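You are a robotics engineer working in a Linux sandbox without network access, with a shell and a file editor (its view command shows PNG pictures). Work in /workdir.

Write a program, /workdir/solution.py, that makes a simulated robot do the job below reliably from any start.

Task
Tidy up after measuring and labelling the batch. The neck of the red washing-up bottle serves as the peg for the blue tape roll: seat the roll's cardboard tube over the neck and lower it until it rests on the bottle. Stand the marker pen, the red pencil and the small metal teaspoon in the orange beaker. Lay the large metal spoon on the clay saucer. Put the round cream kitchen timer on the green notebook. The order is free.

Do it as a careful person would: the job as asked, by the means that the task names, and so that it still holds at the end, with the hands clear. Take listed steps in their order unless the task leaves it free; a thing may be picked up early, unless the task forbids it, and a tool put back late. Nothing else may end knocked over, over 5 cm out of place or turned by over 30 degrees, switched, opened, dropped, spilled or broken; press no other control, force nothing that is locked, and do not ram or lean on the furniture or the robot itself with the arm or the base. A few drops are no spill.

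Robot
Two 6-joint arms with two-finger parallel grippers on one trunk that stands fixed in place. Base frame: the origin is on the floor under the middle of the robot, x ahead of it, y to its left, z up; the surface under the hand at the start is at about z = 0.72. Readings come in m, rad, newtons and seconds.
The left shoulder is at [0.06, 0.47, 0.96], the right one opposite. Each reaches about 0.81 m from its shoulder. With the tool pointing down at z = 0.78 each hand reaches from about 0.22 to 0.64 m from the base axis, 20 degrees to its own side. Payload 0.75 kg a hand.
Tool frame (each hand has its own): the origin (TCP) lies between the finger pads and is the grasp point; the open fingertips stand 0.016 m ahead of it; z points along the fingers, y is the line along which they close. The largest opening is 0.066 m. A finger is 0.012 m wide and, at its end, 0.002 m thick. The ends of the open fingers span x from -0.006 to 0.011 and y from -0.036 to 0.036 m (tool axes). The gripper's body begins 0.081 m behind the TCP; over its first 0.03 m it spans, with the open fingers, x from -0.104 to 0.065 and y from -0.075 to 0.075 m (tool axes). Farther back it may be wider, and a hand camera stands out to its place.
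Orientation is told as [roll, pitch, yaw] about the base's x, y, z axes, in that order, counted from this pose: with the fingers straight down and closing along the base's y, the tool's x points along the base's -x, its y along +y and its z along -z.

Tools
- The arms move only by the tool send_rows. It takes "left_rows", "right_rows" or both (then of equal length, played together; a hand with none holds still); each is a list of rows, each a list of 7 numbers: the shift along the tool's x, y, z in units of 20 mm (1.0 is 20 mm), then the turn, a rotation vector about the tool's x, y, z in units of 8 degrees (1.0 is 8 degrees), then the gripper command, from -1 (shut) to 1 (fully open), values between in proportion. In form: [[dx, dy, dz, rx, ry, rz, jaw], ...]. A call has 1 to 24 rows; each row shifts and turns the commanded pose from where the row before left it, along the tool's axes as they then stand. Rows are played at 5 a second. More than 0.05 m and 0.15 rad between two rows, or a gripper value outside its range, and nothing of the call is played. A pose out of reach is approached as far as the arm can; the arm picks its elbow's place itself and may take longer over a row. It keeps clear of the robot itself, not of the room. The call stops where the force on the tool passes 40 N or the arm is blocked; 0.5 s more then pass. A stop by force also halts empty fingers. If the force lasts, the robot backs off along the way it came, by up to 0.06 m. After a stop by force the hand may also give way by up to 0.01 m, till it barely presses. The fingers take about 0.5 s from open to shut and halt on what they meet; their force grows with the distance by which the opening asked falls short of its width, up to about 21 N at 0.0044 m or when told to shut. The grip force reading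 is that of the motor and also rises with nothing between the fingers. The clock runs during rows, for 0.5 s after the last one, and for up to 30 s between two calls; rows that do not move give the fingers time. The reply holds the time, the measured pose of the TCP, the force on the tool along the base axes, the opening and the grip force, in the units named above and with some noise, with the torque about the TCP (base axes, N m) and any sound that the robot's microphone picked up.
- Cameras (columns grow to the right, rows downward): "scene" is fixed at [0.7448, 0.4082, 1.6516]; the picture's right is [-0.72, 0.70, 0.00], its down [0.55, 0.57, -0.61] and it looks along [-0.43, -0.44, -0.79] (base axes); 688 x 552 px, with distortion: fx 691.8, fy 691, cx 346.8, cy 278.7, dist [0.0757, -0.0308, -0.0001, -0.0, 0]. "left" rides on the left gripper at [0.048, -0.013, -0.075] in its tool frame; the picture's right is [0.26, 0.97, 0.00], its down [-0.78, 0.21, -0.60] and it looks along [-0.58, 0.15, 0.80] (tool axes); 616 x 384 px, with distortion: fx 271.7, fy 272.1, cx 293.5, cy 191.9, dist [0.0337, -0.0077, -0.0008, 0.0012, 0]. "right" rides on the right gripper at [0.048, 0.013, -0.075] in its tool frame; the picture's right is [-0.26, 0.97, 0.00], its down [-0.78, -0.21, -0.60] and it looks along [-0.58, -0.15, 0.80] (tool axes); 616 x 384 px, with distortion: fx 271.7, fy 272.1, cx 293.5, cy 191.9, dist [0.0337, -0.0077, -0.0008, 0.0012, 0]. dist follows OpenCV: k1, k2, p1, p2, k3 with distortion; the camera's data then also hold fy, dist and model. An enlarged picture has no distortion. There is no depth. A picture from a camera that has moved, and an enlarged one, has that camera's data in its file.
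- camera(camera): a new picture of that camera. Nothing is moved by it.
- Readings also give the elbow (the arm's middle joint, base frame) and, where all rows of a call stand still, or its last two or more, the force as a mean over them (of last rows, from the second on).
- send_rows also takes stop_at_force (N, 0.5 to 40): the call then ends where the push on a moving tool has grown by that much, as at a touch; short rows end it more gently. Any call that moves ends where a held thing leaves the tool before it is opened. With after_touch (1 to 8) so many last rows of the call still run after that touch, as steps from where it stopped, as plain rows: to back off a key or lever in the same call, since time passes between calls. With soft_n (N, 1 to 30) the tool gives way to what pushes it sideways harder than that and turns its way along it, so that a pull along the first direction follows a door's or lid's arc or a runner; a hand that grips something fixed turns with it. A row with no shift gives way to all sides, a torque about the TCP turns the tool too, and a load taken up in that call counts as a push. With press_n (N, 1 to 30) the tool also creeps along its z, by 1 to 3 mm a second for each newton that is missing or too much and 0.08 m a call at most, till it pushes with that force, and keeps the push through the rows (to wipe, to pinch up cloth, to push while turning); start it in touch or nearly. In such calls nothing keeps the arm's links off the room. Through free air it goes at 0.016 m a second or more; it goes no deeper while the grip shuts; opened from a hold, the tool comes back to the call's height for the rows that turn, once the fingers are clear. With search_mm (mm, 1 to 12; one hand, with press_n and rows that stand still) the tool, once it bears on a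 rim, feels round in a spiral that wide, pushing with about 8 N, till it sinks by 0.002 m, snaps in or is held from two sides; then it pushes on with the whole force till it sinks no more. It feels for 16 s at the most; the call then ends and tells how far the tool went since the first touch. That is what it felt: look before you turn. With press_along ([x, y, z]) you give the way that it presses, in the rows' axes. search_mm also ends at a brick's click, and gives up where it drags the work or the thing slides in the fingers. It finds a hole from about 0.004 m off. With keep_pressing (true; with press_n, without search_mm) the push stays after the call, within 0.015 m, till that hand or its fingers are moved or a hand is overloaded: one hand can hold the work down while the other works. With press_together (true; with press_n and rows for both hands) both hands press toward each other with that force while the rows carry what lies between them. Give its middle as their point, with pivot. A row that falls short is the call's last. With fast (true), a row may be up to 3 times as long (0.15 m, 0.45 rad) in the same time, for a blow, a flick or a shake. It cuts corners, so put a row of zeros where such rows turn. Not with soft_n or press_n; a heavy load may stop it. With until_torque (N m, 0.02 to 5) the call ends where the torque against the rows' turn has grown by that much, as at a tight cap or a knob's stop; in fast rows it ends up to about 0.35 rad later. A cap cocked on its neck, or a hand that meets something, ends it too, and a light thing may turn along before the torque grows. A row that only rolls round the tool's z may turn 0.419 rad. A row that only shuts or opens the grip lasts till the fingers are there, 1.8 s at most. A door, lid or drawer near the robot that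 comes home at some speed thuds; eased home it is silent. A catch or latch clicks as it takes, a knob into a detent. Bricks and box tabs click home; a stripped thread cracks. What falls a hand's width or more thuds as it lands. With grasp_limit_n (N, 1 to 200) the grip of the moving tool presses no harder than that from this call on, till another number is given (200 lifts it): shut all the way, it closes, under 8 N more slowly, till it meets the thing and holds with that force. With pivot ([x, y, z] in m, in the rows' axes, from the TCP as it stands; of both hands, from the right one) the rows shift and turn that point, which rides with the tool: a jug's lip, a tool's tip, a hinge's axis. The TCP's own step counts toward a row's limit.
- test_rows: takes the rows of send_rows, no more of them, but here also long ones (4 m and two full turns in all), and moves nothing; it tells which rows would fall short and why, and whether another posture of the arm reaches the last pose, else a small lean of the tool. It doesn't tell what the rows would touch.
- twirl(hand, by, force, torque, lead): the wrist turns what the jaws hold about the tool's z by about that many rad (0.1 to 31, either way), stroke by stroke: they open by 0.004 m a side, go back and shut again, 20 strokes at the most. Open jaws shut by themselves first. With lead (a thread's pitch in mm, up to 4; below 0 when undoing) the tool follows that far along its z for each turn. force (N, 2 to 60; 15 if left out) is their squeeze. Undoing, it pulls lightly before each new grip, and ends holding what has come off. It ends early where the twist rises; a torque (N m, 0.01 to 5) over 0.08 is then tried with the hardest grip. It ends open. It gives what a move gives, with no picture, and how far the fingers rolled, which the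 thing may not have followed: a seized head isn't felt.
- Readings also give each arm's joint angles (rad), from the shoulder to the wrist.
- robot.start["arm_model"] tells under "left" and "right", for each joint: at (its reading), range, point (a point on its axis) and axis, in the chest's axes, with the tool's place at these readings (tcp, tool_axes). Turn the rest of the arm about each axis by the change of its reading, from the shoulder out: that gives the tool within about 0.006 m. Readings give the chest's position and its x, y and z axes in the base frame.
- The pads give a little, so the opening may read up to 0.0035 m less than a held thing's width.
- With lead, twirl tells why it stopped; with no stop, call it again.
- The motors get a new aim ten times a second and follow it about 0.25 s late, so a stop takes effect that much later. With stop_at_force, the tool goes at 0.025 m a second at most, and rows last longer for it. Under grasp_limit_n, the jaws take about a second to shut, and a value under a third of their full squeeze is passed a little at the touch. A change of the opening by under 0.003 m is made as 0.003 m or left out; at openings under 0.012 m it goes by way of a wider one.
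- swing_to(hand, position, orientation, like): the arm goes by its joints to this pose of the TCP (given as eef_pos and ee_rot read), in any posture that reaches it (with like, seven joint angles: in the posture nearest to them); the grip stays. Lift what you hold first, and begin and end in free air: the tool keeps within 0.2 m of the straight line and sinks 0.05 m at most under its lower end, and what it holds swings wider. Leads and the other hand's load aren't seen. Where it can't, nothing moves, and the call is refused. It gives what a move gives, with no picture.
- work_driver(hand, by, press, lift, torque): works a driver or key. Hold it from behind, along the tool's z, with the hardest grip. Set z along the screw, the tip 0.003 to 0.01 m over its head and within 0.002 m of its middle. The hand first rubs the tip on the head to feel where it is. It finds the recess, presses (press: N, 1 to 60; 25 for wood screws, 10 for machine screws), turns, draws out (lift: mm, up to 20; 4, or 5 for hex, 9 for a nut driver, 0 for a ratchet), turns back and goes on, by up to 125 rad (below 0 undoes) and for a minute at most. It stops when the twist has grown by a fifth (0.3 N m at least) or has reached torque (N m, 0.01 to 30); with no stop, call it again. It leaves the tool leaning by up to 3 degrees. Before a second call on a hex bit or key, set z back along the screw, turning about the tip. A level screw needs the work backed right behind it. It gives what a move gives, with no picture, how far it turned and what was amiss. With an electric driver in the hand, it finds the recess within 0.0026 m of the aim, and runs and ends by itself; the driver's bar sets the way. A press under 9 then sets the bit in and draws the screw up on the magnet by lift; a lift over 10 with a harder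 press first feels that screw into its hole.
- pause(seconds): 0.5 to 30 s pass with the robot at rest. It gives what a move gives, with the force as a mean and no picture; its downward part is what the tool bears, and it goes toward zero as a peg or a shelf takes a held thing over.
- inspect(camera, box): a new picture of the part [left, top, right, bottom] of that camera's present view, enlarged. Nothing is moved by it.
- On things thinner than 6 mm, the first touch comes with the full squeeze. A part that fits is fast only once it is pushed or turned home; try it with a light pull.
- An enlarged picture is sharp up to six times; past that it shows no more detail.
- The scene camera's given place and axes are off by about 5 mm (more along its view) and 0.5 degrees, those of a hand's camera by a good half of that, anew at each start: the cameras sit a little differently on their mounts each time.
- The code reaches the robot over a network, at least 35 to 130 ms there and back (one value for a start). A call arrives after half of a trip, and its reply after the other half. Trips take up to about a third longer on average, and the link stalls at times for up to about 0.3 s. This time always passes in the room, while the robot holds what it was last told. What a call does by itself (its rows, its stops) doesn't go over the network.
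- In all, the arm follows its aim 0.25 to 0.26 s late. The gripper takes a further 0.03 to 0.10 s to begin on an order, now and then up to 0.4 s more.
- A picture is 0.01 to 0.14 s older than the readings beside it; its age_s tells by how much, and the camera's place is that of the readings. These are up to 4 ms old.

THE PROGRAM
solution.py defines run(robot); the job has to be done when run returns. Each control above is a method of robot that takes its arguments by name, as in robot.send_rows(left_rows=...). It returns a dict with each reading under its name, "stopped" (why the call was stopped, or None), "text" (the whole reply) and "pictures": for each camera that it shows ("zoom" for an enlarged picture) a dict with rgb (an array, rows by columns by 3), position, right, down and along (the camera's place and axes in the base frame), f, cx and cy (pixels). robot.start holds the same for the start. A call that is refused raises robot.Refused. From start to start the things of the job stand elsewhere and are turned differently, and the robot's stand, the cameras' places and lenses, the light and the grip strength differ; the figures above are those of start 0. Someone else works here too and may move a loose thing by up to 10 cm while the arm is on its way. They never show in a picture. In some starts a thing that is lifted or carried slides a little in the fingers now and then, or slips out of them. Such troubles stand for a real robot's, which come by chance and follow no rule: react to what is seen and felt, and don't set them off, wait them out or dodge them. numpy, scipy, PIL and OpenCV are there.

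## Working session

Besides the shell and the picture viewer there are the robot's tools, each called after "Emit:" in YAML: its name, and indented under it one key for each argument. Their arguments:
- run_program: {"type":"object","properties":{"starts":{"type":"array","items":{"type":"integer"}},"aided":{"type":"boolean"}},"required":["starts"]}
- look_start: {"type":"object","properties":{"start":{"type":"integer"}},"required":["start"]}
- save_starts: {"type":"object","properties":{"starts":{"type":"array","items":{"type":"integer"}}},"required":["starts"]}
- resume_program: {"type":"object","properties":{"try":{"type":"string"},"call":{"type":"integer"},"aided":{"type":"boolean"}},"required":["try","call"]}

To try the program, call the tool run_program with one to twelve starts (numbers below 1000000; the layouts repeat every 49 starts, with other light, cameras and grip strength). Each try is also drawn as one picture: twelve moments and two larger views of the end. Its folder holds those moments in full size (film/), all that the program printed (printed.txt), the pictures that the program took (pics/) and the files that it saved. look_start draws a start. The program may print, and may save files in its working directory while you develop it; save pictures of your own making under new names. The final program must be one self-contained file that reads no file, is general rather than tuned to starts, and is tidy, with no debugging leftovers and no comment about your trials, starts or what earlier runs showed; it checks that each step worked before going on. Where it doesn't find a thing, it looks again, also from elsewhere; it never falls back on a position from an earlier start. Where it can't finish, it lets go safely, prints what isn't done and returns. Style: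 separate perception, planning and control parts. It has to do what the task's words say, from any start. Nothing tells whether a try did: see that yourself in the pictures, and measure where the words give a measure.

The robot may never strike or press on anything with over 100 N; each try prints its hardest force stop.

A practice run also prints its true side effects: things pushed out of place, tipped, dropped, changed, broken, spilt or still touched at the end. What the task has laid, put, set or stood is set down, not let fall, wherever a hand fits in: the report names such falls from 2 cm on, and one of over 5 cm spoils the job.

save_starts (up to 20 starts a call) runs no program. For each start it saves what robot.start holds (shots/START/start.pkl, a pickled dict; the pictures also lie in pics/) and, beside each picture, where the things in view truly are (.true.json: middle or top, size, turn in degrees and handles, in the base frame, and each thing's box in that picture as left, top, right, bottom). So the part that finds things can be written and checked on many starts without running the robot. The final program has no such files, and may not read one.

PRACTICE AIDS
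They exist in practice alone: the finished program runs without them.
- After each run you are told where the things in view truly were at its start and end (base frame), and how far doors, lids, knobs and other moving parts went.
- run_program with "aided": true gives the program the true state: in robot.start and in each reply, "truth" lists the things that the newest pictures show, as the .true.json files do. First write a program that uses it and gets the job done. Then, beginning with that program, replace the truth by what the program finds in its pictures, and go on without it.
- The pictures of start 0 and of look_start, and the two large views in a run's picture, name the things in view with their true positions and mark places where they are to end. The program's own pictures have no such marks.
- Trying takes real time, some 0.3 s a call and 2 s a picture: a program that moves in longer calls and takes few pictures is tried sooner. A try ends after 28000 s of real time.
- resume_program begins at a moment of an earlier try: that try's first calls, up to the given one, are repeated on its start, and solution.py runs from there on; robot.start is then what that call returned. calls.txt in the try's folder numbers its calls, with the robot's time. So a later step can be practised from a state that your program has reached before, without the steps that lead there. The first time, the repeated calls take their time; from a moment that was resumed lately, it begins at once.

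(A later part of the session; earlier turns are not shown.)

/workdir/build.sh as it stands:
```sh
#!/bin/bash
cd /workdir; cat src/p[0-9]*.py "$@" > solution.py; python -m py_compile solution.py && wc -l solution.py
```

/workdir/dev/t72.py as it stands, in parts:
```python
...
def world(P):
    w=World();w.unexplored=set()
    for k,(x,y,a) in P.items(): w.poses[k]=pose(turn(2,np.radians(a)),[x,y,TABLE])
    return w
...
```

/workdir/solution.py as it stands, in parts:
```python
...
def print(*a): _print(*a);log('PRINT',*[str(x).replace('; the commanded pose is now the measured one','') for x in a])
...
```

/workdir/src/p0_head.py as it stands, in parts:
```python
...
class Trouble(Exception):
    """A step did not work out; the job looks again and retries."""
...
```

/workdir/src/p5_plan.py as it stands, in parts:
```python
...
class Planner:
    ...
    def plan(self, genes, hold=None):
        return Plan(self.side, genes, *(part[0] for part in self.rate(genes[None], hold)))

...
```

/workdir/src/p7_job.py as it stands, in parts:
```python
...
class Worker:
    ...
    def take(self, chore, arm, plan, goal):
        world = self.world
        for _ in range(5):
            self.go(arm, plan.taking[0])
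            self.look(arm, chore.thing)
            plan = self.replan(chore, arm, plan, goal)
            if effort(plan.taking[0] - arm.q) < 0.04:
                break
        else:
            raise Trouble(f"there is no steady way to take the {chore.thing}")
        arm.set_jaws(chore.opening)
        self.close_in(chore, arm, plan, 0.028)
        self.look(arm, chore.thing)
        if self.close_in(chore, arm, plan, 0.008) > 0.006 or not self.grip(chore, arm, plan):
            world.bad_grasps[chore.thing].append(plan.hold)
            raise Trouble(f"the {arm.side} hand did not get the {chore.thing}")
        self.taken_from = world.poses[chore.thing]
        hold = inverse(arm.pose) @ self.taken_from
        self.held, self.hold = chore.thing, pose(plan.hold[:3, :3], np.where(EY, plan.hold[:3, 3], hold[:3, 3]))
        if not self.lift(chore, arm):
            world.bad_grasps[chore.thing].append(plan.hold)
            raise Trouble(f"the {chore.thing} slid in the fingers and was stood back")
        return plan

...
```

```bash
cd /workdir && cat src/p6_ctrl.py && cat dev/debug.py
```

```text
# ======================================================================================
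# Control
# ======================================================================================

class Arm:
    """Moves one arm by its joints, making up for the play that friction leaves in them."""

    SIGNS = {"left": np.array([-1, 1, 1, -1, 1, -1]), "right": np.ones(6)}
    SLACK = np.array([0.001, 0.001, 0.0012, 0.003, 0.003, 0.005])
    FRICTION = np.array([0.0025, 0.0117, 0.007, 0.0035, 0.004, 0.0035])
    FRICTION_BY_LOAD = np.array([0, 0.0046, 0, 0, 0, 0])
    DROOP_BY_LOAD = np.array([0, 0.0114, 0.0058, 0.0084, 0.004, 0])

    def __init__(self, rig, side):
        self.rig, self.side = rig, side
        self.shoulder = np.array([0.06, 0.47 if side == "left" else -0.47, 0.96])
        self.nominal = self.model = Kinematics(self.shoulder)
        self.aim, self.jaw, self.bias = self.q, 1.0, np.zeros(6)
        self.lag, self.adrift = self.usual_lag(self.q), False

    def reading(self, name):
        return self.rig.reply[f"{self.side}_{name}"]

    @property
    def read_pose(self):
        return pose(Rotation.from_euler("xyz", self.reading("ee_rot")).as_matrix() @ DOWN, self.reading("eef_pos"))

    @property
    def q(self):
        """Joint readings, sharpened by the finer reading of the tool's pose."""
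        q = np.delete(self.reading("joint angles"), 2) * self.SIGNS[self.side]
        weight = np.r_[[1.0] * 3, [4.0] * 3]
        J = self.nominal.jacobian(q) * weight[:, None]
        miss = twist_between(self.nominal.forward(q), self.read_pose) * weight
        return q + np.linalg.solve(J.T @ J + 0.1 * np.eye(6), J.T @ miss)

    @property
    def pose(self):
        return self.model.forward(self.q)

    @property
    def opening(self):
        return self.reading("gripper_width")

    def rows(self, aims):
        T = self.nominal.forward(np.vstack([self.aim, aims]))
        step = inverse(T[:-1]) @ T[1:]
        return np.c_[step[:, :3, 3] / 0.02, to_rotvec(step[:, :3, :3]) / np.radians(8), np.full(len(step), self.jaw)]

    def play(self, aims):
        """Send joint aims, one for each row."""
        for first in range(0, len(aims), 24):
            part = aims[first:first + 24]
            self.rig.call("send_rows", **{f"{self.side}_rows": self.rows(part).tolist()})
            self.aim = part[-1]
            if self.rig.reply["stopped"]:
                self.aim, self.lag, self.adrift = self.q, self.usual_lag(self.q), True
                raise Trouble(f"the {self.side} arm was stopped: {self.rig.reply['stopped']}")

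    def usual_lag(self, q):
        """Reading minus aim, for joints that last moved backward and forward. The bias is learnt on longer moves."""
        loads = Kinematics.loads(q)
        friction = self.FRICTION + self.FRICTION_BY_LOAD * np.abs(loads)
        return self.bias + self.DROOP_BY_LOAD * loads + np.outer([1, -1], friction)

    def in_rows(self, start, end):
        """Aims from one to another in even steps, each short enough for a row."""
        for parts in range(1, 100):
            aims = np.linspace(start, end, parts + 1)
            T = self.nominal.forward(aims)
            twists = twist_between(T[:-1], T[1:])
            short = norm(twists[:, :3]).max() < 0.145 and norm(twists[:, 3:]).max() < 0.048
            if short and np.abs(aims[1] - start).max() < 0.2:
                return list(aims[1:])

    def follow(self, path, speed=0.2):
        """Go through postures at a speed (m/s), starting and ending softly."""
        corners = np.vstack([self.q, path])
        along = np.r_[0, np.cumsum(effort(np.diff(corners, axis=0)) + 1e-9)]
        count = int(1.25 * along[-1] / (0.2 * speed)) + 1
        pace = np.minimum(np.minimum(np.arange(count) + 0.5, count - 0.5 - np.arange(count)), 2.5)
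        marks = np.cumsum(pace) / pace.sum() * along[-1]
        aims, reached, way = [self.aim], corners[0].copy(), np.zeros(6)
        for mark in marks:
            q = np.array([np.interp(mark, along, joint) for joint in corners.T])
            moves = np.abs(q - reached) > self.SLACK
            way[moves], reached[moves] = np.sign(q - reached)[moves], q[moves]
            gone = np.clip(mark / 0.1 - 0.5, 0, 1)
            lag = (1 - gone) * self.lag + gone * self.usual_lag(q)
            aims += self.in_rows(aims[-1], np.where(way == 0, aims[-1], reached - np.where(way > 0, lag[1], lag[0])))
        self.play(np.array(aims[1:]))
        surprise = np.where(way == 0, 0, self.q - self.aim - np.where(way > 0, lag[1], lag[0]))
        self.lag = lag + surprise
        self.adrift |= effort(self.lag - self.usual_lag(q)).max() > 0.03
        self.bias += 0.3 * gone * np.clip(surprise, -0.01, 0.01)

    def settle(self, T, within=0.0012, tries=6):
        """Correct the last millimetres toward a pose, asking less with each try. Position counts more than turn."""
        weight = np.r_[[0.06] * 3, [1.0] * 3]
        for allowed in within + 0.0003 * np.arange(tries):
            miss = twist_between(self.pose, T) * weight
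            if norm(miss[3:]) < allowed and norm(miss[:3]) < 1.5 * allowed:
                return
            J = self.model.jacobian(self.q) * weight[:, None]
            self.follow([self.q + np.linalg.solve(J.T @ J + 0.04 ** 2 * np.eye(6), J.T @ miss)], 0.05)

    def lower(self, T):
        """Go down to a pose in short steps, or till the load meets something. Tells how far above the pose that is."""
        lag = self.lag
        for q in line(self.model, self.q, T, 0.007):
            self.lag = lag
            self.follow([q], 0.04)
            if self.pose[2, 3] - self.model.forward(q)[2, 3] > 0.0025 and self.reading("contact_force")[2] > 13:
                break
        self.ease_off()
        return max(self.pose[2, 3] - T[2, 3], 0.0)

    def ease_off(self):
        """Stay on whatever the tool has met, but press no more than friction takes up."""
        self.lag = self.usual_lag(self.q)
        self.play(np.array(self.in_rows(self.aim, self.q - np.clip(self.q - self.aim, self.lag[1], self.lag[0]))))

    def retake_aim(self):
        """After a stop or a hold-up the robot's aim is not known exactly; a swing on the spot sets it anew."""
        q = self.q
        T = self.nominal.forward(q)
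        turned = Rotation.from_matrix(T[:3, :3] @ DOWN).as_euler("xyz")
        joints = np.insert(q * self.SIGNS[self.side], 2, 0)
        self.rig.call("swing_to", hand=self.side, position=T[:3, 3].tolist(), orientation=turned.tolist(),
                      like=joints.tolist())
        self.aim, self.lag, self.adrift = q, self.usual_lag(q), False

    def set_jaws(self, opening):
        self.jaw = 2 * np.clip(opening / FULL_OPENING, 0, 1) - 1
        self.play(np.array([self.aim] * 2))

    def balls(self):
        """Balls that cover the whole arm as it stands."""
        hand = carried(self.pose, np.vstack(hand_balls(self.side, self.opening)))
        return np.vstack([hand, link_balls(self.model, self.q)])


class Rig:
    """The robot: its arms, its cameras and what is known of their errors."""

    def __init__(self, robot):
        self.robot, self.reply = robot, robot.start
        self.arms = {side: Arm(self, side) for side in SIDES}
        pictures = robot.start["pictures"]
        mounts = {side: inverse(arm.read_pose) @ told_pose(pictures[side]) for side, arm in self.arms.items()}
        shoulders = {side: arm.shoulder for side, arm in self.arms.items()}
        self.calibration = Calibration(told_pose(pictures["scene"]), shoulders, mounts)
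        self.overview = View(pictures["scene"], self.calibration.scene)
        self.lenses = {side: View(pictures[side], mounts[side]) for side in SIDES}
        for side, lens in self.lenses.items():
            lens.hide(np.vstack(hand_balls(side, FULL_OPENING)))
        self.grain, self.cameras = None, []

    def ask(self, name, **arguments):
        try:
            return getattr(self.robot, name)(**arguments)
        except self.robot.Refused as refusal:
            raise Trouble(f"the robot refused {name}: {refusal}") from refusal

    def call(self, name, **arguments):
        self.reply = self.ask(name, **arguments)

    def view(self, picture, side, q=None):
        """A view without the arms. Its camera's pose keeps up with the calibration."""
        view = View(picture, self.calibration.camera(side, q))
        self.cameras.append((view.T, side, q))
        for arm in self.arms.values():
            view.hide(arm.balls())
        return view

    def scene_view(self, points, enlarged=None):
        """An enlarged scene picture round these points, put together from parts where one is too coarse."""
        pixels, size = self.overview.project(points), self.overview.size
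        pixels = np.clip(pixels[pixels[:, 0] > -999], 0, size)
        low, high = pixels.min(0), pixels.max(0)
        part = (size * np.clip(((high - low) / size).max(), 1 / 6, 1 / (enlarged or 1))).astype(int)
        starts = [np.linspace(a, b - s, int(np.ceil((b - a - s) / (s - 8))) + 1) if b - a > s + 1 else [(a + b - s) / 2]
                  for a, b, s in zip(low, high, part)]
        corners = [np.clip(corner, 0, size - part).astype(int) for corner in product(*starts)]
        counts = [((pixels >= c) & (pixels <= c + part)).all(1).sum() for c in corners]
        pictures = [self.ask("inspect", camera="scene", box=np.r_[c, c + part].tolist())["pictures"]["zoom"]
                    for c, count in zip(corners, counts) if count >= 0.1 * max(counts)]
        return self.view(stitched(pictures), "scene")

    def glance(self, arm):
        return self.view(self.ask("camera", camera=arm.side)["pictures"][arm.side], arm.side, arm.q)

    def hand_view(self, arm):
        """A picture from a hand. Where it shows enough of the table, it also improves the calibration."""
        view = self.glance(arm)
        scene, doubt = self.calibration.scene, self.calibration.doubt(arm.side, arm.q)
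        rays = self.grain.register(view, scene, doubt, 55) or self.grain.register(view, scene, 0.01 + 1.5 * doubt, 90)
        if rays:
            self.calibration.add(arm.side, arm.q, *rays)
            for each in self.arms.values():
                each.model = self.calibration.model(each.side)
            for T, side, q in self.cameras:
                T[:] = self.calibration.camera(side, q)
        return view


# ---------------- development hooks (not part of the final program)
import pickle,time,traceback
LOG=open('log.txt','w');DUMP=[];T0=time.time();_print=print
def log(*a): _print('%4.0f'%(time.time()-T0),*a,file=LOG,flush=True)
def print(*a): _print(*a);log('PRINT',*[str(x).replace('; the commanded pose is now the measured one','') for x in a])
NAMES={'bottle':'washing-up liquid','beaker':'orange beaker','timer':'kitchen timer','tape':'masking tape','saucer':'plant saucer','notebook':'notebook','marker':'marker pen','pencil':'pencil','spoon':'spoon','teaspoon':'teaspoon'}
def mm(v,f='%.0f'): return ','.join(f%(x*1000) for x in np.ravel(v))
class Spy:
    def __init__(s,r): s.r=r;s.start=r.start;s.Refused=r.Refused;s.n=0;s.truth={t['name']:t for t in r.start.get('truth',[])}
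    def __getattr__(s,name):
        def f(**k):
            out=getattr(s.r,name)(**k);s.n+=1
            for t in out.get('truth',[]) or []: s.truth[t['name']]=t
            if 'icrophone' in out.get('text',''): log('   SOUND call',s.n,[l[:120] for l in out['text'].split('\n') if 'icrophone' in l])
            return out
        return f
def true_of(name):
    t=WORKER[0].rig.robot.truth.get(NAMES.get(name))
    return 'true %s yaw %s tilt %s'%(mm(np.subtract(t['centre'],UP*TABLE)),t.get('yaw'),t.get('tilt')) if t else ''
def pack(v):
    g=min(1,255/np.percentile(v.rgb[::4,::4],99.9))
    return dict(rgb=cv2.imencode('.jpg',np.clip(np.where(v.rgb>0,np.maximum(v.rgb*g,3),0),0,255).astype(np.uint8),[cv2.IMWRITE_JPEG_QUALITY,97,cv2.IMWRITE_JPEG_SAMPLING_FACTOR,cv2.IMWRITE_JPEG_SAMPLING_FACTOR_444])[1],T=v.T.copy(),focal=v.focal,centre=v.centre,lens=v.lens,source=('hand' if v.lens.any() else 'scene',None),mask=cv2.imencode('.png',(v.range>0).astype(np.uint8))[1])
LASTV=[None];NOTE=[];DEPTH=[0]
def dump(w,views,kind):
    if LASTV[0] is not views[0]:
        W=WORKER[0];LASTV[0]=views[0]
        DUMP.append(dict(kind=kind,call=W.rig.robot.n,views=[pack(v) for v in views],poses=dict(w.poses),hosts=dict(w.hosts),doubted=set(w.doubted),held=W.held,hold=W.hold,truth=dict(W.rig.robot.truth),tools={a.side:a.pose for a in W.arms}))
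    return len(DUMP)-1
def noting(f,tag):
    def new(*a,**k):
        s=f(*a,**k);NOTE.append('%s %.2f/%.1f'%(tag,s.fit,s.shown));return s
    return new
search=noting(search,'s');_nearby=World.nearby
def nearby(w,name,views):
    h=judge(w.shapes[name],views,w.poses[name]);s=_nearby(w,name,views);NOTE[:]=['here %.2f/%.1f other %.2f by %.0f'%(h.fit,h.shown,s.fit,1000*displacement(w.shapes[name],s.T,w.poses[name]))];return s
World.nearby=nearby
def watch(kind):
    old=getattr(World,kind)
    def new(w,name,views,*a,**k):
        n=dump(w,views,kind);before=w.poses.get(name);host=w.hosts.get(name);wit=len(w.witnesses.get(name,[]))
        if not DEPTH[0]: NOTE.clear()
        DEPTH[0]+=1
        try: old(w,name,views,*a,**k)
        finally: DEPTH[0]-=1
        DUMP[n]['after']=dict(w.poses)
        if DEPTH[0]: return
        T=w.poses.get(name);d=0 if before is None or T is None else displacement(w.shapes[name],before,T)
        if kind=='confirm' and (wit or host=='beaker') and w.hosts.get(name)==host and w.knows(name) and d==0: return
        if kind=='confirm' and name=='tape': NOTE.append(true_of(name)[-8:])
        if kind=='confirm' and host!='beaker': s=judge(w.shapes[name],w.unobscured(name,views,host),T);NOTE.append('%.2f'%s.fit)
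        if kind=='track' and not NOTE and d<0.002: return
        if kind=='find' and before is None and T is not None and (n==0 or len(w.witnesses[name])>2 and float(NOTE[-1][2:6])>0.62): return
        log('  #%d'%n,kind,name,*NOTE,*(['at',mm(T[:3,3]-UP*TABLE),'yaw %.0f'%np.degrees(bearing(T[:3,0])),'moved %.1f'%(d*1000)] if T is not None else []),'' if w.knows(name) else 'DOUBT',true_of(name) if d>0.004 or not w.knows(name) else '')
    setattr(World,kind,new)
for kind in ('track','find','confirm','refine'): watch(kind)
_sih=search_in_hand
CEN={'timer':0.017,'tape':0.0125,'spoon':0.0085,'teaspoon':0.0065,'marker':0.009,'pencil':0.00375}
def resid(W,T):
    t=W.rig.robot.truth.get(NAMES[W.held]);host=[c.host for c in W.chores if c.thing==W.held][0];h=W.rig.robot.truth.get(NAMES[host])
    if not t or not h: return ''
    d=t['centre']+(W.world.poses[host][:3,3]-h['centre'])*[1,1,0]-apply(T,UP[None]*CEN[W.held])[0]
    return '%s tilt%+.0f'%(mm(d),t['tilt']-np.degrees(np.arccos(np.clip(T[2,2],-1,1))))
def search_in_hand(shape,views,tool,hold):
    W=WORKER[0];n=dump(W.world,[RAW[0],views[1]],'hand');h=_sih(shape,views,tool,hold);tw=twist_between(hold,h);DUMP[n]['in_hand']=tool@h
    log('  #%d'%n,'in hand %.2f'%judge(shape,views,tool@h).fit,'resid',resid(W,tool@hold),*(['-> shift',mm(tw[3:]),'swing %.0f'%np.degrees(tw[1]),'resid',resid(W,tool@h)] if tw.any() and norm(tw[3:])>0.0015 else []));return h
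RAW=[None];_sv=Rig.scene_view
def scene_view(r,*a): RAW[0]=_sv(r,*a);return RAW[0]
Rig.scene_view=scene_view
_retake=Arm.retake_aim
def retake_aim(a):
    p=a.pose;_retake(a);log('   retake',a.side,'moved',mm(a.pose[:3,3]-p[:3,3]))
Arm.retake_aim=retake_aim
_cheapest=cheapest
def cheapest(planners,*a,**k):
    p=_cheapest(planners,*a,**k)
    log('PLAN',planners[0].chore.thing,'' if planners[0].goal is None else 'relay',*((p.side,'%.1f'%p.cost,np.round(p.genes[:3],2)) if p else ['none']));return p
def moved(kind):
    old=getattr(Worker,kind)
    def new(w,chore,arm,*a):
        r=old(w,chore,arm,*a)
        log('  ',kind,'call',w.rig.robot.n,'w',mm(arm.opening,'%.1f') if kind=='take' else '',true_of(chore.thing),'' if kind=='take' else 'thought '+mm(apply(w.world.poses[chore.thing],UP[None]*w.world.shapes[chore.thing].height/2)-UP*TABLE));return r
    setattr(Worker,kind,new)
for kind in ('take','set_down'): moved(kind)
_jaws=Arm.set_jaws
def set_jaws(a,o,**k):
    _jaws(a,o,**k)
    if o==0: log('   shut call',a.rig.robot.n,'w',mm(a.opening,'%.1f'),'tcp',mm(a.pose[:3,3]-UP*TABLE))
Arm.set_jaws=set_jaws
LAGS=[];_pl=Arm.play
def play(a,aims,**k):
    q,aim=a.q,a.aim
    try: _pl(a,aims,**k)
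    finally: LAGS.append(dict(side=a.side,q0=q,aim0=aim,aims=aims,q=a.q,held=WORKER[0].held,stopped=a.rig.reply['stopped'],call=a.rig.robot.n,F=a.reading('contact_force'),w=a.opening,adrift=a.adrift))
Arm.play=play
WORKER=[None];_init=Worker.__init__
def __init__(s,robot): WORKER[0]=s;_init(s,robot)
Worker.__init__=__init__
_run=run
def run(robot):
    try: _run(Spy(robot))
    except Exception: log(traceback.format_exc());raise
    finally:
        import resource
        pickle.dump(LAGS,open('lags.pkl','wb'));pickle.dump(DUMP,open('dump.pkl','wb'));log('end, calls',WORKER[0].rig.robot.n,'MB',resource.getrusage(resource.RUSAGE_SELF).ru_maxrss//1024)
_lower=Arm.lower;_follow=Arm.follow;STEPS=[]
def follow(a,path,*x):
    _follow(a,path,*x);STEPS.append('%s/%.0f'%(mm(a.pose[2,3]-a.model.forward(path[-1])[2,3]),a.reading('contact_force')[2]))
Arm.follow=follow
def lower(a,T):
    STEPS.clear();r=_lower(a,T);log('   lower',*STEPS,'miss',mm(a.pose[:3,3]-T[:3,3]));return r
Arm.lower=lower
_likeness=likeness
def likeness(*a):
    r=_likeness(*a);log('   likeness %.2f'%r,true_of('timer'));return r
```

```bash
cd /workdir && python - <<'E'
p='src/p7_job.py';s=open(p).read()
old='''            world.bad_grasps[chore.thing].append(plan.hold)
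            raise Trouble(f"the {arm.side} hand did not get the {chore.thing}")
'''
new='''            world.bad_grasps[chore.thing].append(plan.hold)
            world.witnesses[chore.thing] = []
            raise Trouble(f"the {arm.side} hand did not get the {chore.thing}")
'''
assert old in s
open(p,'w').write(s.replace(old,new))
E
tail -3 dev/debug.py; ./build.sh dev/debug.py; ls runs | tail -5
```

```text
_likeness=likeness
def likeness(*a):
    r=_likeness(*a);log('   likeness %.2f'%r,true_of('timer'));return r
2347 solution.py
062_start45
062_start46
062_start47
062_start48
063_start48
```

Emit:
run_program:
  starts: [48,97,163,166]
  aided: true

```text
start 48: the program ran to its end; ended at 646 s after 403 calls; force stops 0; side effects: none; picture: runs/064_start48/film.png
truly, at the start (base frame, m): kitchen timer middle [0.506, -0.238, 0.737], turned -22.0 degrees; notebook middle [0.276, -0.333, 0.726], turned 162.0 degrees; spoon middle [0.228, 0.154, 0.729], turned -92.0 degrees; plant saucer middle [0.55, 0.336, 0.734], turned -10.0 degrees; marker pen middle [0.419, 0.054, 0.729], turned 151.0 degrees; orange beaker middle [0.552, 0.055, 0.778], turned 1.0 degrees; pencil middle [0.38, -0.02, 0.724], turned 0.0 degrees; teaspoon middle [0.361, -0.1, 0.727], turned -136.0 degrees; masking tape middle [0.335, 0.32, 0.732], turned 111.0 degrees; washing-up liquid middle [0.672, 0.188, 0.832], turned 45.0 degrees; dial middle [0.506, -0.238, 0.768], turned to 0.0 degrees (shut 0.0, open 355.0)
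truly, at the end (base frame, m): kitchen timer middle [0.278, -0.325, 0.75], turned -102.0 degrees; notebook middle [0.276, -0.333, 0.726], turned 162.0 degrees; spoon middle [0.543, 0.295, 0.747], turned 70.0 degrees; plant saucer middle [0.55, 0.336, 0.734], turned -10.0 degrees; marker pen middle [0.557, 0.04, 0.788], turned -135.0 degrees; orange beaker middle [0.552, 0.056, 0.778], turned 1.0 degrees; pencil middle [0.551, 0.051, 0.803], turned 105.0 degrees; teaspoon middle [0.561, 0.067, 0.788], turned -132.0 degrees; masking tape middle [0.67, 0.188, 0.86], turned -85.0 degrees; washing-up liquid middle [0.672, 0.188, 0.832], turned 45.0 degrees; dial middle [0.278, -0.325, 0.781], turned to 0.0 degrees (shut 0.0, open 355.0)
truly, parts that move: dial turns from 0 (shut) to 355 (open) degrees: 0 at the start, 0 to 0 on the way, 0 at the end
the spoon is not where it was

start 97: the program ran to its end; ended at 552 s after 367 calls; force stops 0; side effects: none; picture: runs/064_start97/film.png
truly, at the start (base frame, m): kitchen timer middle [0.506, -0.238, 0.737], turned -22.0 degrees; notebook middle [0.276, -0.333, 0.726], turned 162.0 degrees; spoon middle [0.228, 0.154, 0.729], turned -92.0 degrees; plant saucer middle [0.55, 0.336, 0.734], turned -10.0 degrees; marker pen middle [0.419, 0.054, 0.729], turned 151.0 degrees; orange beaker middle [0.552, 0.055, 0.778], turned 1.0 degrees; pencil middle [0.38, -0.02, 0.724], turned 0.0 degrees; teaspoon middle [0.361, -0.1, 0.727], turned -136.0 degrees; masking tape middle [0.335, 0.32, 0.732], turned 110.0 degrees; washing-up liquid middle [0.672, 0.188, 0.832], turned 45.0 degrees; dial middle [0.506, -0.238, 0.768], turned to 0.0 degrees (shut 0.0, open 355.0)
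truly, at the end (base frame, m): kitchen timer middle [0.276, -0.327, 0.75], turned -102.0 degrees; notebook middle [0.276, -0.333, 0.726], turned 162.0 degrees; spoon middle [0.544, 0.296, 0.746], turned 79.0 degrees; plant saucer middle [0.55, 0.336, 0.734], turned -10.0 degrees; marker pen middle [0.572, 0.054, 0.791], turned -11.0 degrees; orange beaker middle [0.553, 0.056, 0.778], turned 1.0 degrees; pencil middle [0.535, 0.046, 0.799], turned 73.0 degrees; teaspoon middle [0.562, 0.067, 0.788], turned -131.0 degrees; masking tape middle [0.671, 0.189, 0.861], turned -95.0 degrees; washing-up liquid middle [0.672, 0.188, 0.832], turned 45.0 degrees; dial middle [0.276, -0.327, 0.781], turned to 0.0 degrees (shut 0.0, open 355.0)
truly, parts that move: dial turns from 0 (shut) to 355 (open) degrees: 0 at the start, 0 to 0 on the way, 0 at the end

start 163: the program ran to its end; ended at 629 s after 387 calls; force stops 0; side effects: none; picture: runs/064_start163/film.png
truly, at the start (base frame, m): kitchen timer middle [0.543, -0.255, 0.737], turned 96.0 degrees; notebook middle [0.392, -0.422, 0.726], turned 177.0 degrees; spoon middle [0.274, 0.183, 0.729], turned -94.0 degrees; plant saucer middle [0.516, 0.308, 0.734], turned 9.0 degrees; marker pen middle [0.424, 0.031, 0.729], turned 177.0 degrees; orange beaker middle [0.616, -0.053, 0.778], turned -60.0 degrees; pencil middle [0.382, -0.076, 0.724], turned 2.0 degrees; teaspoon middle [0.471, -0.141, 0.727], turned 18.0 degrees; masking tape middle [0.431, 0.116, 0.732], turned 90.0 degrees; washing-up liquid middle [0.667, 0.152, 0.832], turned 106.0 degrees; dial middle [0.543, -0.255, 0.768], turned to 0.0 degrees (shut 0.0, open 355.0)
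truly, at the end (base frame, m): kitchen timer middle [0.389, -0.419, 0.75], turned 139.0 degrees; notebook middle [0.392, -0.422, 0.726], turned 177.0 degrees; spoon middle [0.475, 0.309, 0.746], turned -3.0 degrees; plant saucer middle [0.516, 0.308, 0.734], turned 9.0 degrees; marker pen middle [0.619, -0.051, 0.788], turned 37.0 degrees; orange beaker middle [0.616, -0.053, 0.778], turned -60.0 degrees; pencil middle [0.598, -0.061, 0.8], turned -21.0 degrees; teaspoon middle [0.629, -0.039, 0.79], turned -144.0 degrees; masking tape middle [0.667, 0.152, 0.861], turned 156.0 degrees; washing-up liquid middle [0.667, 0.152, 0.832], turned 106.0 degrees; dial middle [0.389, -0.419, 0.781], turned to 0.0 degrees (shut 0.0, open 355.0)
truly, parts that move: dial turns from 0 (shut) to 355 (open) degrees: 0 at the start, 0 to 0 on the way, 0 at the end
the pencil is not where it was

start 166: the program ran to its end; ended at 611 s after 383 calls; force stops 0; side effects: none; picture: runs/064_start166/film.png
truly, at the start (base frame, m): kitchen timer middle [0.452, -0.285, 0.737], turned -88.0 degrees; notebook middle [0.349, -0.46, 0.726], turned 71.0 degrees; spoon middle [0.238, 0.061, 0.729], turned -101.0 degrees; plant saucer middle [0.465, 0.257, 0.734], turned -8.0 degrees; marker pen middle [0.368, -0.028, 0.729], turned 41.0 degrees; orange beaker middle [0.637, -0.099, 0.778], turned 160.0 degrees; pencil middle [0.354, -0.121, 0.724], turned -169.0 degrees; teaspoon middle [0.265, -0.191, 0.727], turned 5.0 degrees; masking tape middle [0.37, 0.1, 0.732], turned -90.0 degrees; washing-up liquid middle [0.517, -0.01, 0.832], turned -45.0 degrees; dial middle [0.452, -0.285, 0.768], turned to 0.0 degrees (shut 0.0, open 355.0); white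 bottle cap middle [0.731, -0.307, 1.099], turned -46.0 degrees; big vinegar bottle middle [0.731, -0.307, 0.913], turned -46.0 degrees
truly, at the end (base frame, m): kitchen timer middle [0.349, -0.453, 0.75], turned -147.0 degrees; notebook middle [0.349, -0.46, 0.726], turned 71.0 degrees; spoon middle [0.435, 0.283, 0.746], turned -41.0 degrees; plant saucer middle [0.465, 0.257, 0.734], turned -8.0 degrees; marker pen middle [0.618, -0.094, 0.79], turned 38.0 degrees; orange beaker middle [0.638, -0.099, 0.778], turned 159.0 degrees; pencil middle [0.628, -0.1, 0.803], turned 140.0 degrees; teaspoon middle [0.644, -0.097, 0.785], turned -149.0 degrees; masking tape middle [0.515, -0.01, 0.859], turned -126.0 degrees; washing-up liquid middle [0.517, -0.01, 0.832], turned -45.0 degrees; dial middle [0.349, -0.453, 0.781], turned to 0.0 degrees (shut 0.0, open 355.0)
truly, parts that move: dial turns from 0 (shut) to 355 (open) degrees: 0 at the start, 0 to 0 on the way, 0 at the end
```

```bash
cd /workdir && cut -c1-200 runs/064_start48/log.txt | head -90; echo ------; grep -n -i "pencil" runs/064_start163/log.txt | cut -c1-200
```

```text
 120    retake right moved 0,0,0
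 294 PLAN timer  right 0.3 [0.88 0.63 0.06]
 324    shut call 86 w 61.0 tcp 499,-232,25
 328    likeness 0.77 true 505,-239,64 yaw -22.0 tilt 0
 328    take call 89 w 61.0 true 505,-239,64 yaw -22.0 tilt 0 
 338   #4 in hand 0.94 resid -2,4,1 tilt-0 -> shift 1,-0,5 swing 6 resid -1,6,4 tilt-5
 343   #5 in hand 0.97 resid -1,5,4 tilt+6
 344   #5 track notebook here 0.87/1.1 other 0.98 by 6 at 275,-327,0 yaw 163 moved 0.4  
 364    lower -1/4 2/5 1/4 0/4 0/5 1/5 -0/6 miss 2,1,-1
 368    set_down call 112 w  true 278,-325,30 yaw -102.0 tilt 0 thought 277,-325,43
 378   #7 confirm timer 0.87 at 278,-323,13 yaw 162 moved 2.7  
 381 PLAN tape  left 1.2 [0.58 0.98 0.7 ]
 394   #8 track tape here 0.75/0.2 other 0.75 by 1 at 336,320,0 yaw 0 moved 0.3  
 401   #9 track tape here 0.95/0.5 other 0.95 by 0 at 336,319,0 yaw 0 moved 0.4  
 410    shut call 137 w 20.6 tcp 357,277,24
 413    take call 138 w 20.6 true 338,318,62 yaw 107.0 tilt 1 
 431   #10 in hand 0.92 resid -4,2,1 tilt+0 -> shift 3,3,-2 swing 1 resid 0,-0,2 tilt+1
 445    lower 1/4 2/4 1/5 1/4 miss -0,0,0
 449    set_down call 157 w  true 670,188,140 yaw -85.0 tilt 5 thought 672,187,140
 462   #12 confirm tape 0 tilt 5 0.94 at 672,187,128 yaw 41 moved 4.3  true 670,188,140 yaw -85.0 tilt 5
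 465 PLAN spoon  left 1.8 [0.56 0.22 0.6 ]
 478   #13 track spoon here 0.04/1.6 other 0.78 by 53 at 233,156,0 yaw -90 moved 0.0 DOUBT true 270,123,9 yaw -91.0 tilt 17
 485   #14 track spoon here 0.04/1.6 other 0.80 by 49 at 233,156,0 yaw -90 moved 0.0 DOUBT true 270,123,9 yaw -91.0 tilt 17
 485 PRINT the spoon is not where it was
 501   #15 track spoon here 0.03/1.0 other 0.85 by 49 at 269,122,0 yaw -93 moved 49.2  true 270,123,9 yaw -91.0 tilt 17
 539   #16 refine spoon s 0.81/3.4 at 269,122,0 yaw -94 moved 0.8  
 542 PLAN spoon  left 0.2 [0.58 0.47 0.16]
 546    retake left moved -1,0,-1
 568    shut call 216 w 10.0 tcp 276,173,16
 570    take call 217 w 1.7 true 274,126,53 yaw -84.0 tilt 90 
 572 PLAN spoon  left 0.6 [0.57 1.   0.39]
 586   #19 in hand 0.90 resid 13,-11,-10 tilt+6 -> shift 5,-1,19 swing 26 resid -0,1,-2 tilt+2
 586   #19 track saucer here 0.85/1.0 other 0.86 by 1 at 550,335,0 yaw 0 moved 0.5  
 593   #20 in hand 0.83 resid 4,-1,-3 tilt+3 -> shift 4,3,6 swing 3 resid -0,2,3 tilt+2
 610    lower -2/8 -1/7 -2/9 0/10 -0/10 miss 1,-1,-0
 614    set_down call 242 w  true 543,295,27 yaw 70.0 tilt 17 thought 538,297,23
 625   #22 confirm spoon 0.84 at 543,293,15 yaw 69 moved 7.0  true 543,295,27 yaw 70.0 tilt 17
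 631 PLAN teaspoon  right 0.4 [0.45 0.51 0.13]
 645   #23 track teaspoon here 0.99/0.5 other 1.00 by 0 at 361,-100,0 yaw -135 moved 0.5  
 659   #24 track teaspoon here 0.98/0.5 other 0.99 by 1 at 361,-100,0 yaw -135 moved 0.0  
 668    shut call 277 w 8.2 tcp 398,-60,16
 670    take call 278 w 8.2 true 362,-101,56 yaw -135.0 tilt 0 
 680   #25 in hand 0.94 resid 1,0,-0 tilt+2 -> shift 1,0,2 swing -0 resid -0,-1,1 tilt+2
 698    lower 0/5 3/5 4/5 5/6 miss -0,0,5
 701    set_down call 298 w  true 560,67,68 yaw -132.0 tilt 67 thought 560,66,69
 721 PLAN marker  left 2.1 [0.63 0.58 0.2 ]
 748    shut call 327 w 18.9 tcp 366,81,19
 750    take call 328 w 18.9 true 418,50,60 yaw 152.0 tilt 1 
 764   #30 in hand 0.98 resid -0,-1,-1 tilt-0
 781    lower -4/7 -4/5 -3/7 -1/6 miss -1,-1,-1
 788    set_down call 346 w  true 557,40,68 yaw -135.0 tilt 84 thought 571,40,69
 813 PLAN pencil  left 1.1 [0.52 0.41 0.17]
 843    shut call 371 w 6.8 tcp 320,-20,16
 845    take call 372 w 6.8 true 378,-20,54 yaw 0.0 tilt 0 
 860   #35 in hand 0.85 resid 0,-1,2 tilt+0
 873   #36 track beaker here 0.87/0.7 other 0.88 by 1 at 552,55,0 yaw 0 moved 0.3  
 880    lower -2/5 -2/6 -1/5 -1/4 miss -1,2,-2
 883    set_down call 392 w  true 551,51,83 yaw 105.0 tilt 70 thought 547,39,78
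 897 end, calls 403 MB 533
------
42: 654 PLAN pencil  right 0.9 [0.47 0.45 0.55]
44: 676   #29 track pencil here 0.00/1.2 other 0.75 by 58 at 378,-75,0 yaw 3 moved 0.0 DOUBT true 348,-29,4 yaw 1.0 tilt 36
45: 682   #30 track pencil here 0.00/1.2 other 0.76 by 58 at 378,-75,0 yaw 3 moved 0.0 DOUBT true 348,-29,4 yaw 1.0 tilt 36
46: 682 PRINT the pencil is not where it was
47: 698   #31 track pencil here 0.01/0.7 other 0.85 by 58 at 344,-28,0 yaw 1 moved 58.1  true 348,-29,4 yaw 1.0 tilt 36
49: 731   #32 refine pencil s 0.84/1.1 at 344,-29,0 yaw 1 moved 0.5  
51: 773 PLAN pencil  right 0.9 [0.48 0.51 0.46]
```

```bash
cd /workdir && ./build.sh && python dev/unused.py; awk 'length>120' solution.py | wc -l; python -c "import solution; print(solution.run)"; grep -n -i -E "truth|open\(|pickle|debug|trial|start [0-9]" solution.py; cp solution.py dev/solution_v14.py; ls runs | sed 's/.*start//' | sort -n | uniq | tr '\n' ' '; ls shots | sort -n | tr '\n' ' '
```

```text
2231 solution.py
def run 2225
def __init__ 207
def __init__ 314
def __init__ 476
def __init__ 573
def __init__ 1021
arg retreat thing
arg settings hold
arg rests T
arg settings hold
def __init__ 1582
def __init__ 1716
def __init__ 1848
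def __init__ 1921
120 0
0
<function run at 0x7f5b101d1800>
0 1 2 3 4 5 6 7 8 9 10 11 12 13 14 15 16 17 18 19 20 21 22 23 24 25 26 27 28 29 30 31 32 33 34 35 36 37 38 39 40 41 42 43 44 45 46 47 48 50 53 54 55 56 57 58 59 61 62 66 68 73 74 75 76 77 78 79 80 82 83 97 98 99 100 101 102 103 104 105 106 107 108 109 110 111 112 113 114 115 116 117 118 119 120 121 147 148 149 150 151 152 153 154 155 156 157 158 159 160 161 162 163 164 165 166 167 168 169 170 171 172 173 175 178 179 181 182 196 198 199 208 215 216 218 229 0 1 2 3 4 5 6 7 8 9 10 11 12 13 14 15 16 17 18 19 20 21 22 23 24 25 26 27 28 29 30 31 32 33 34 35 
```

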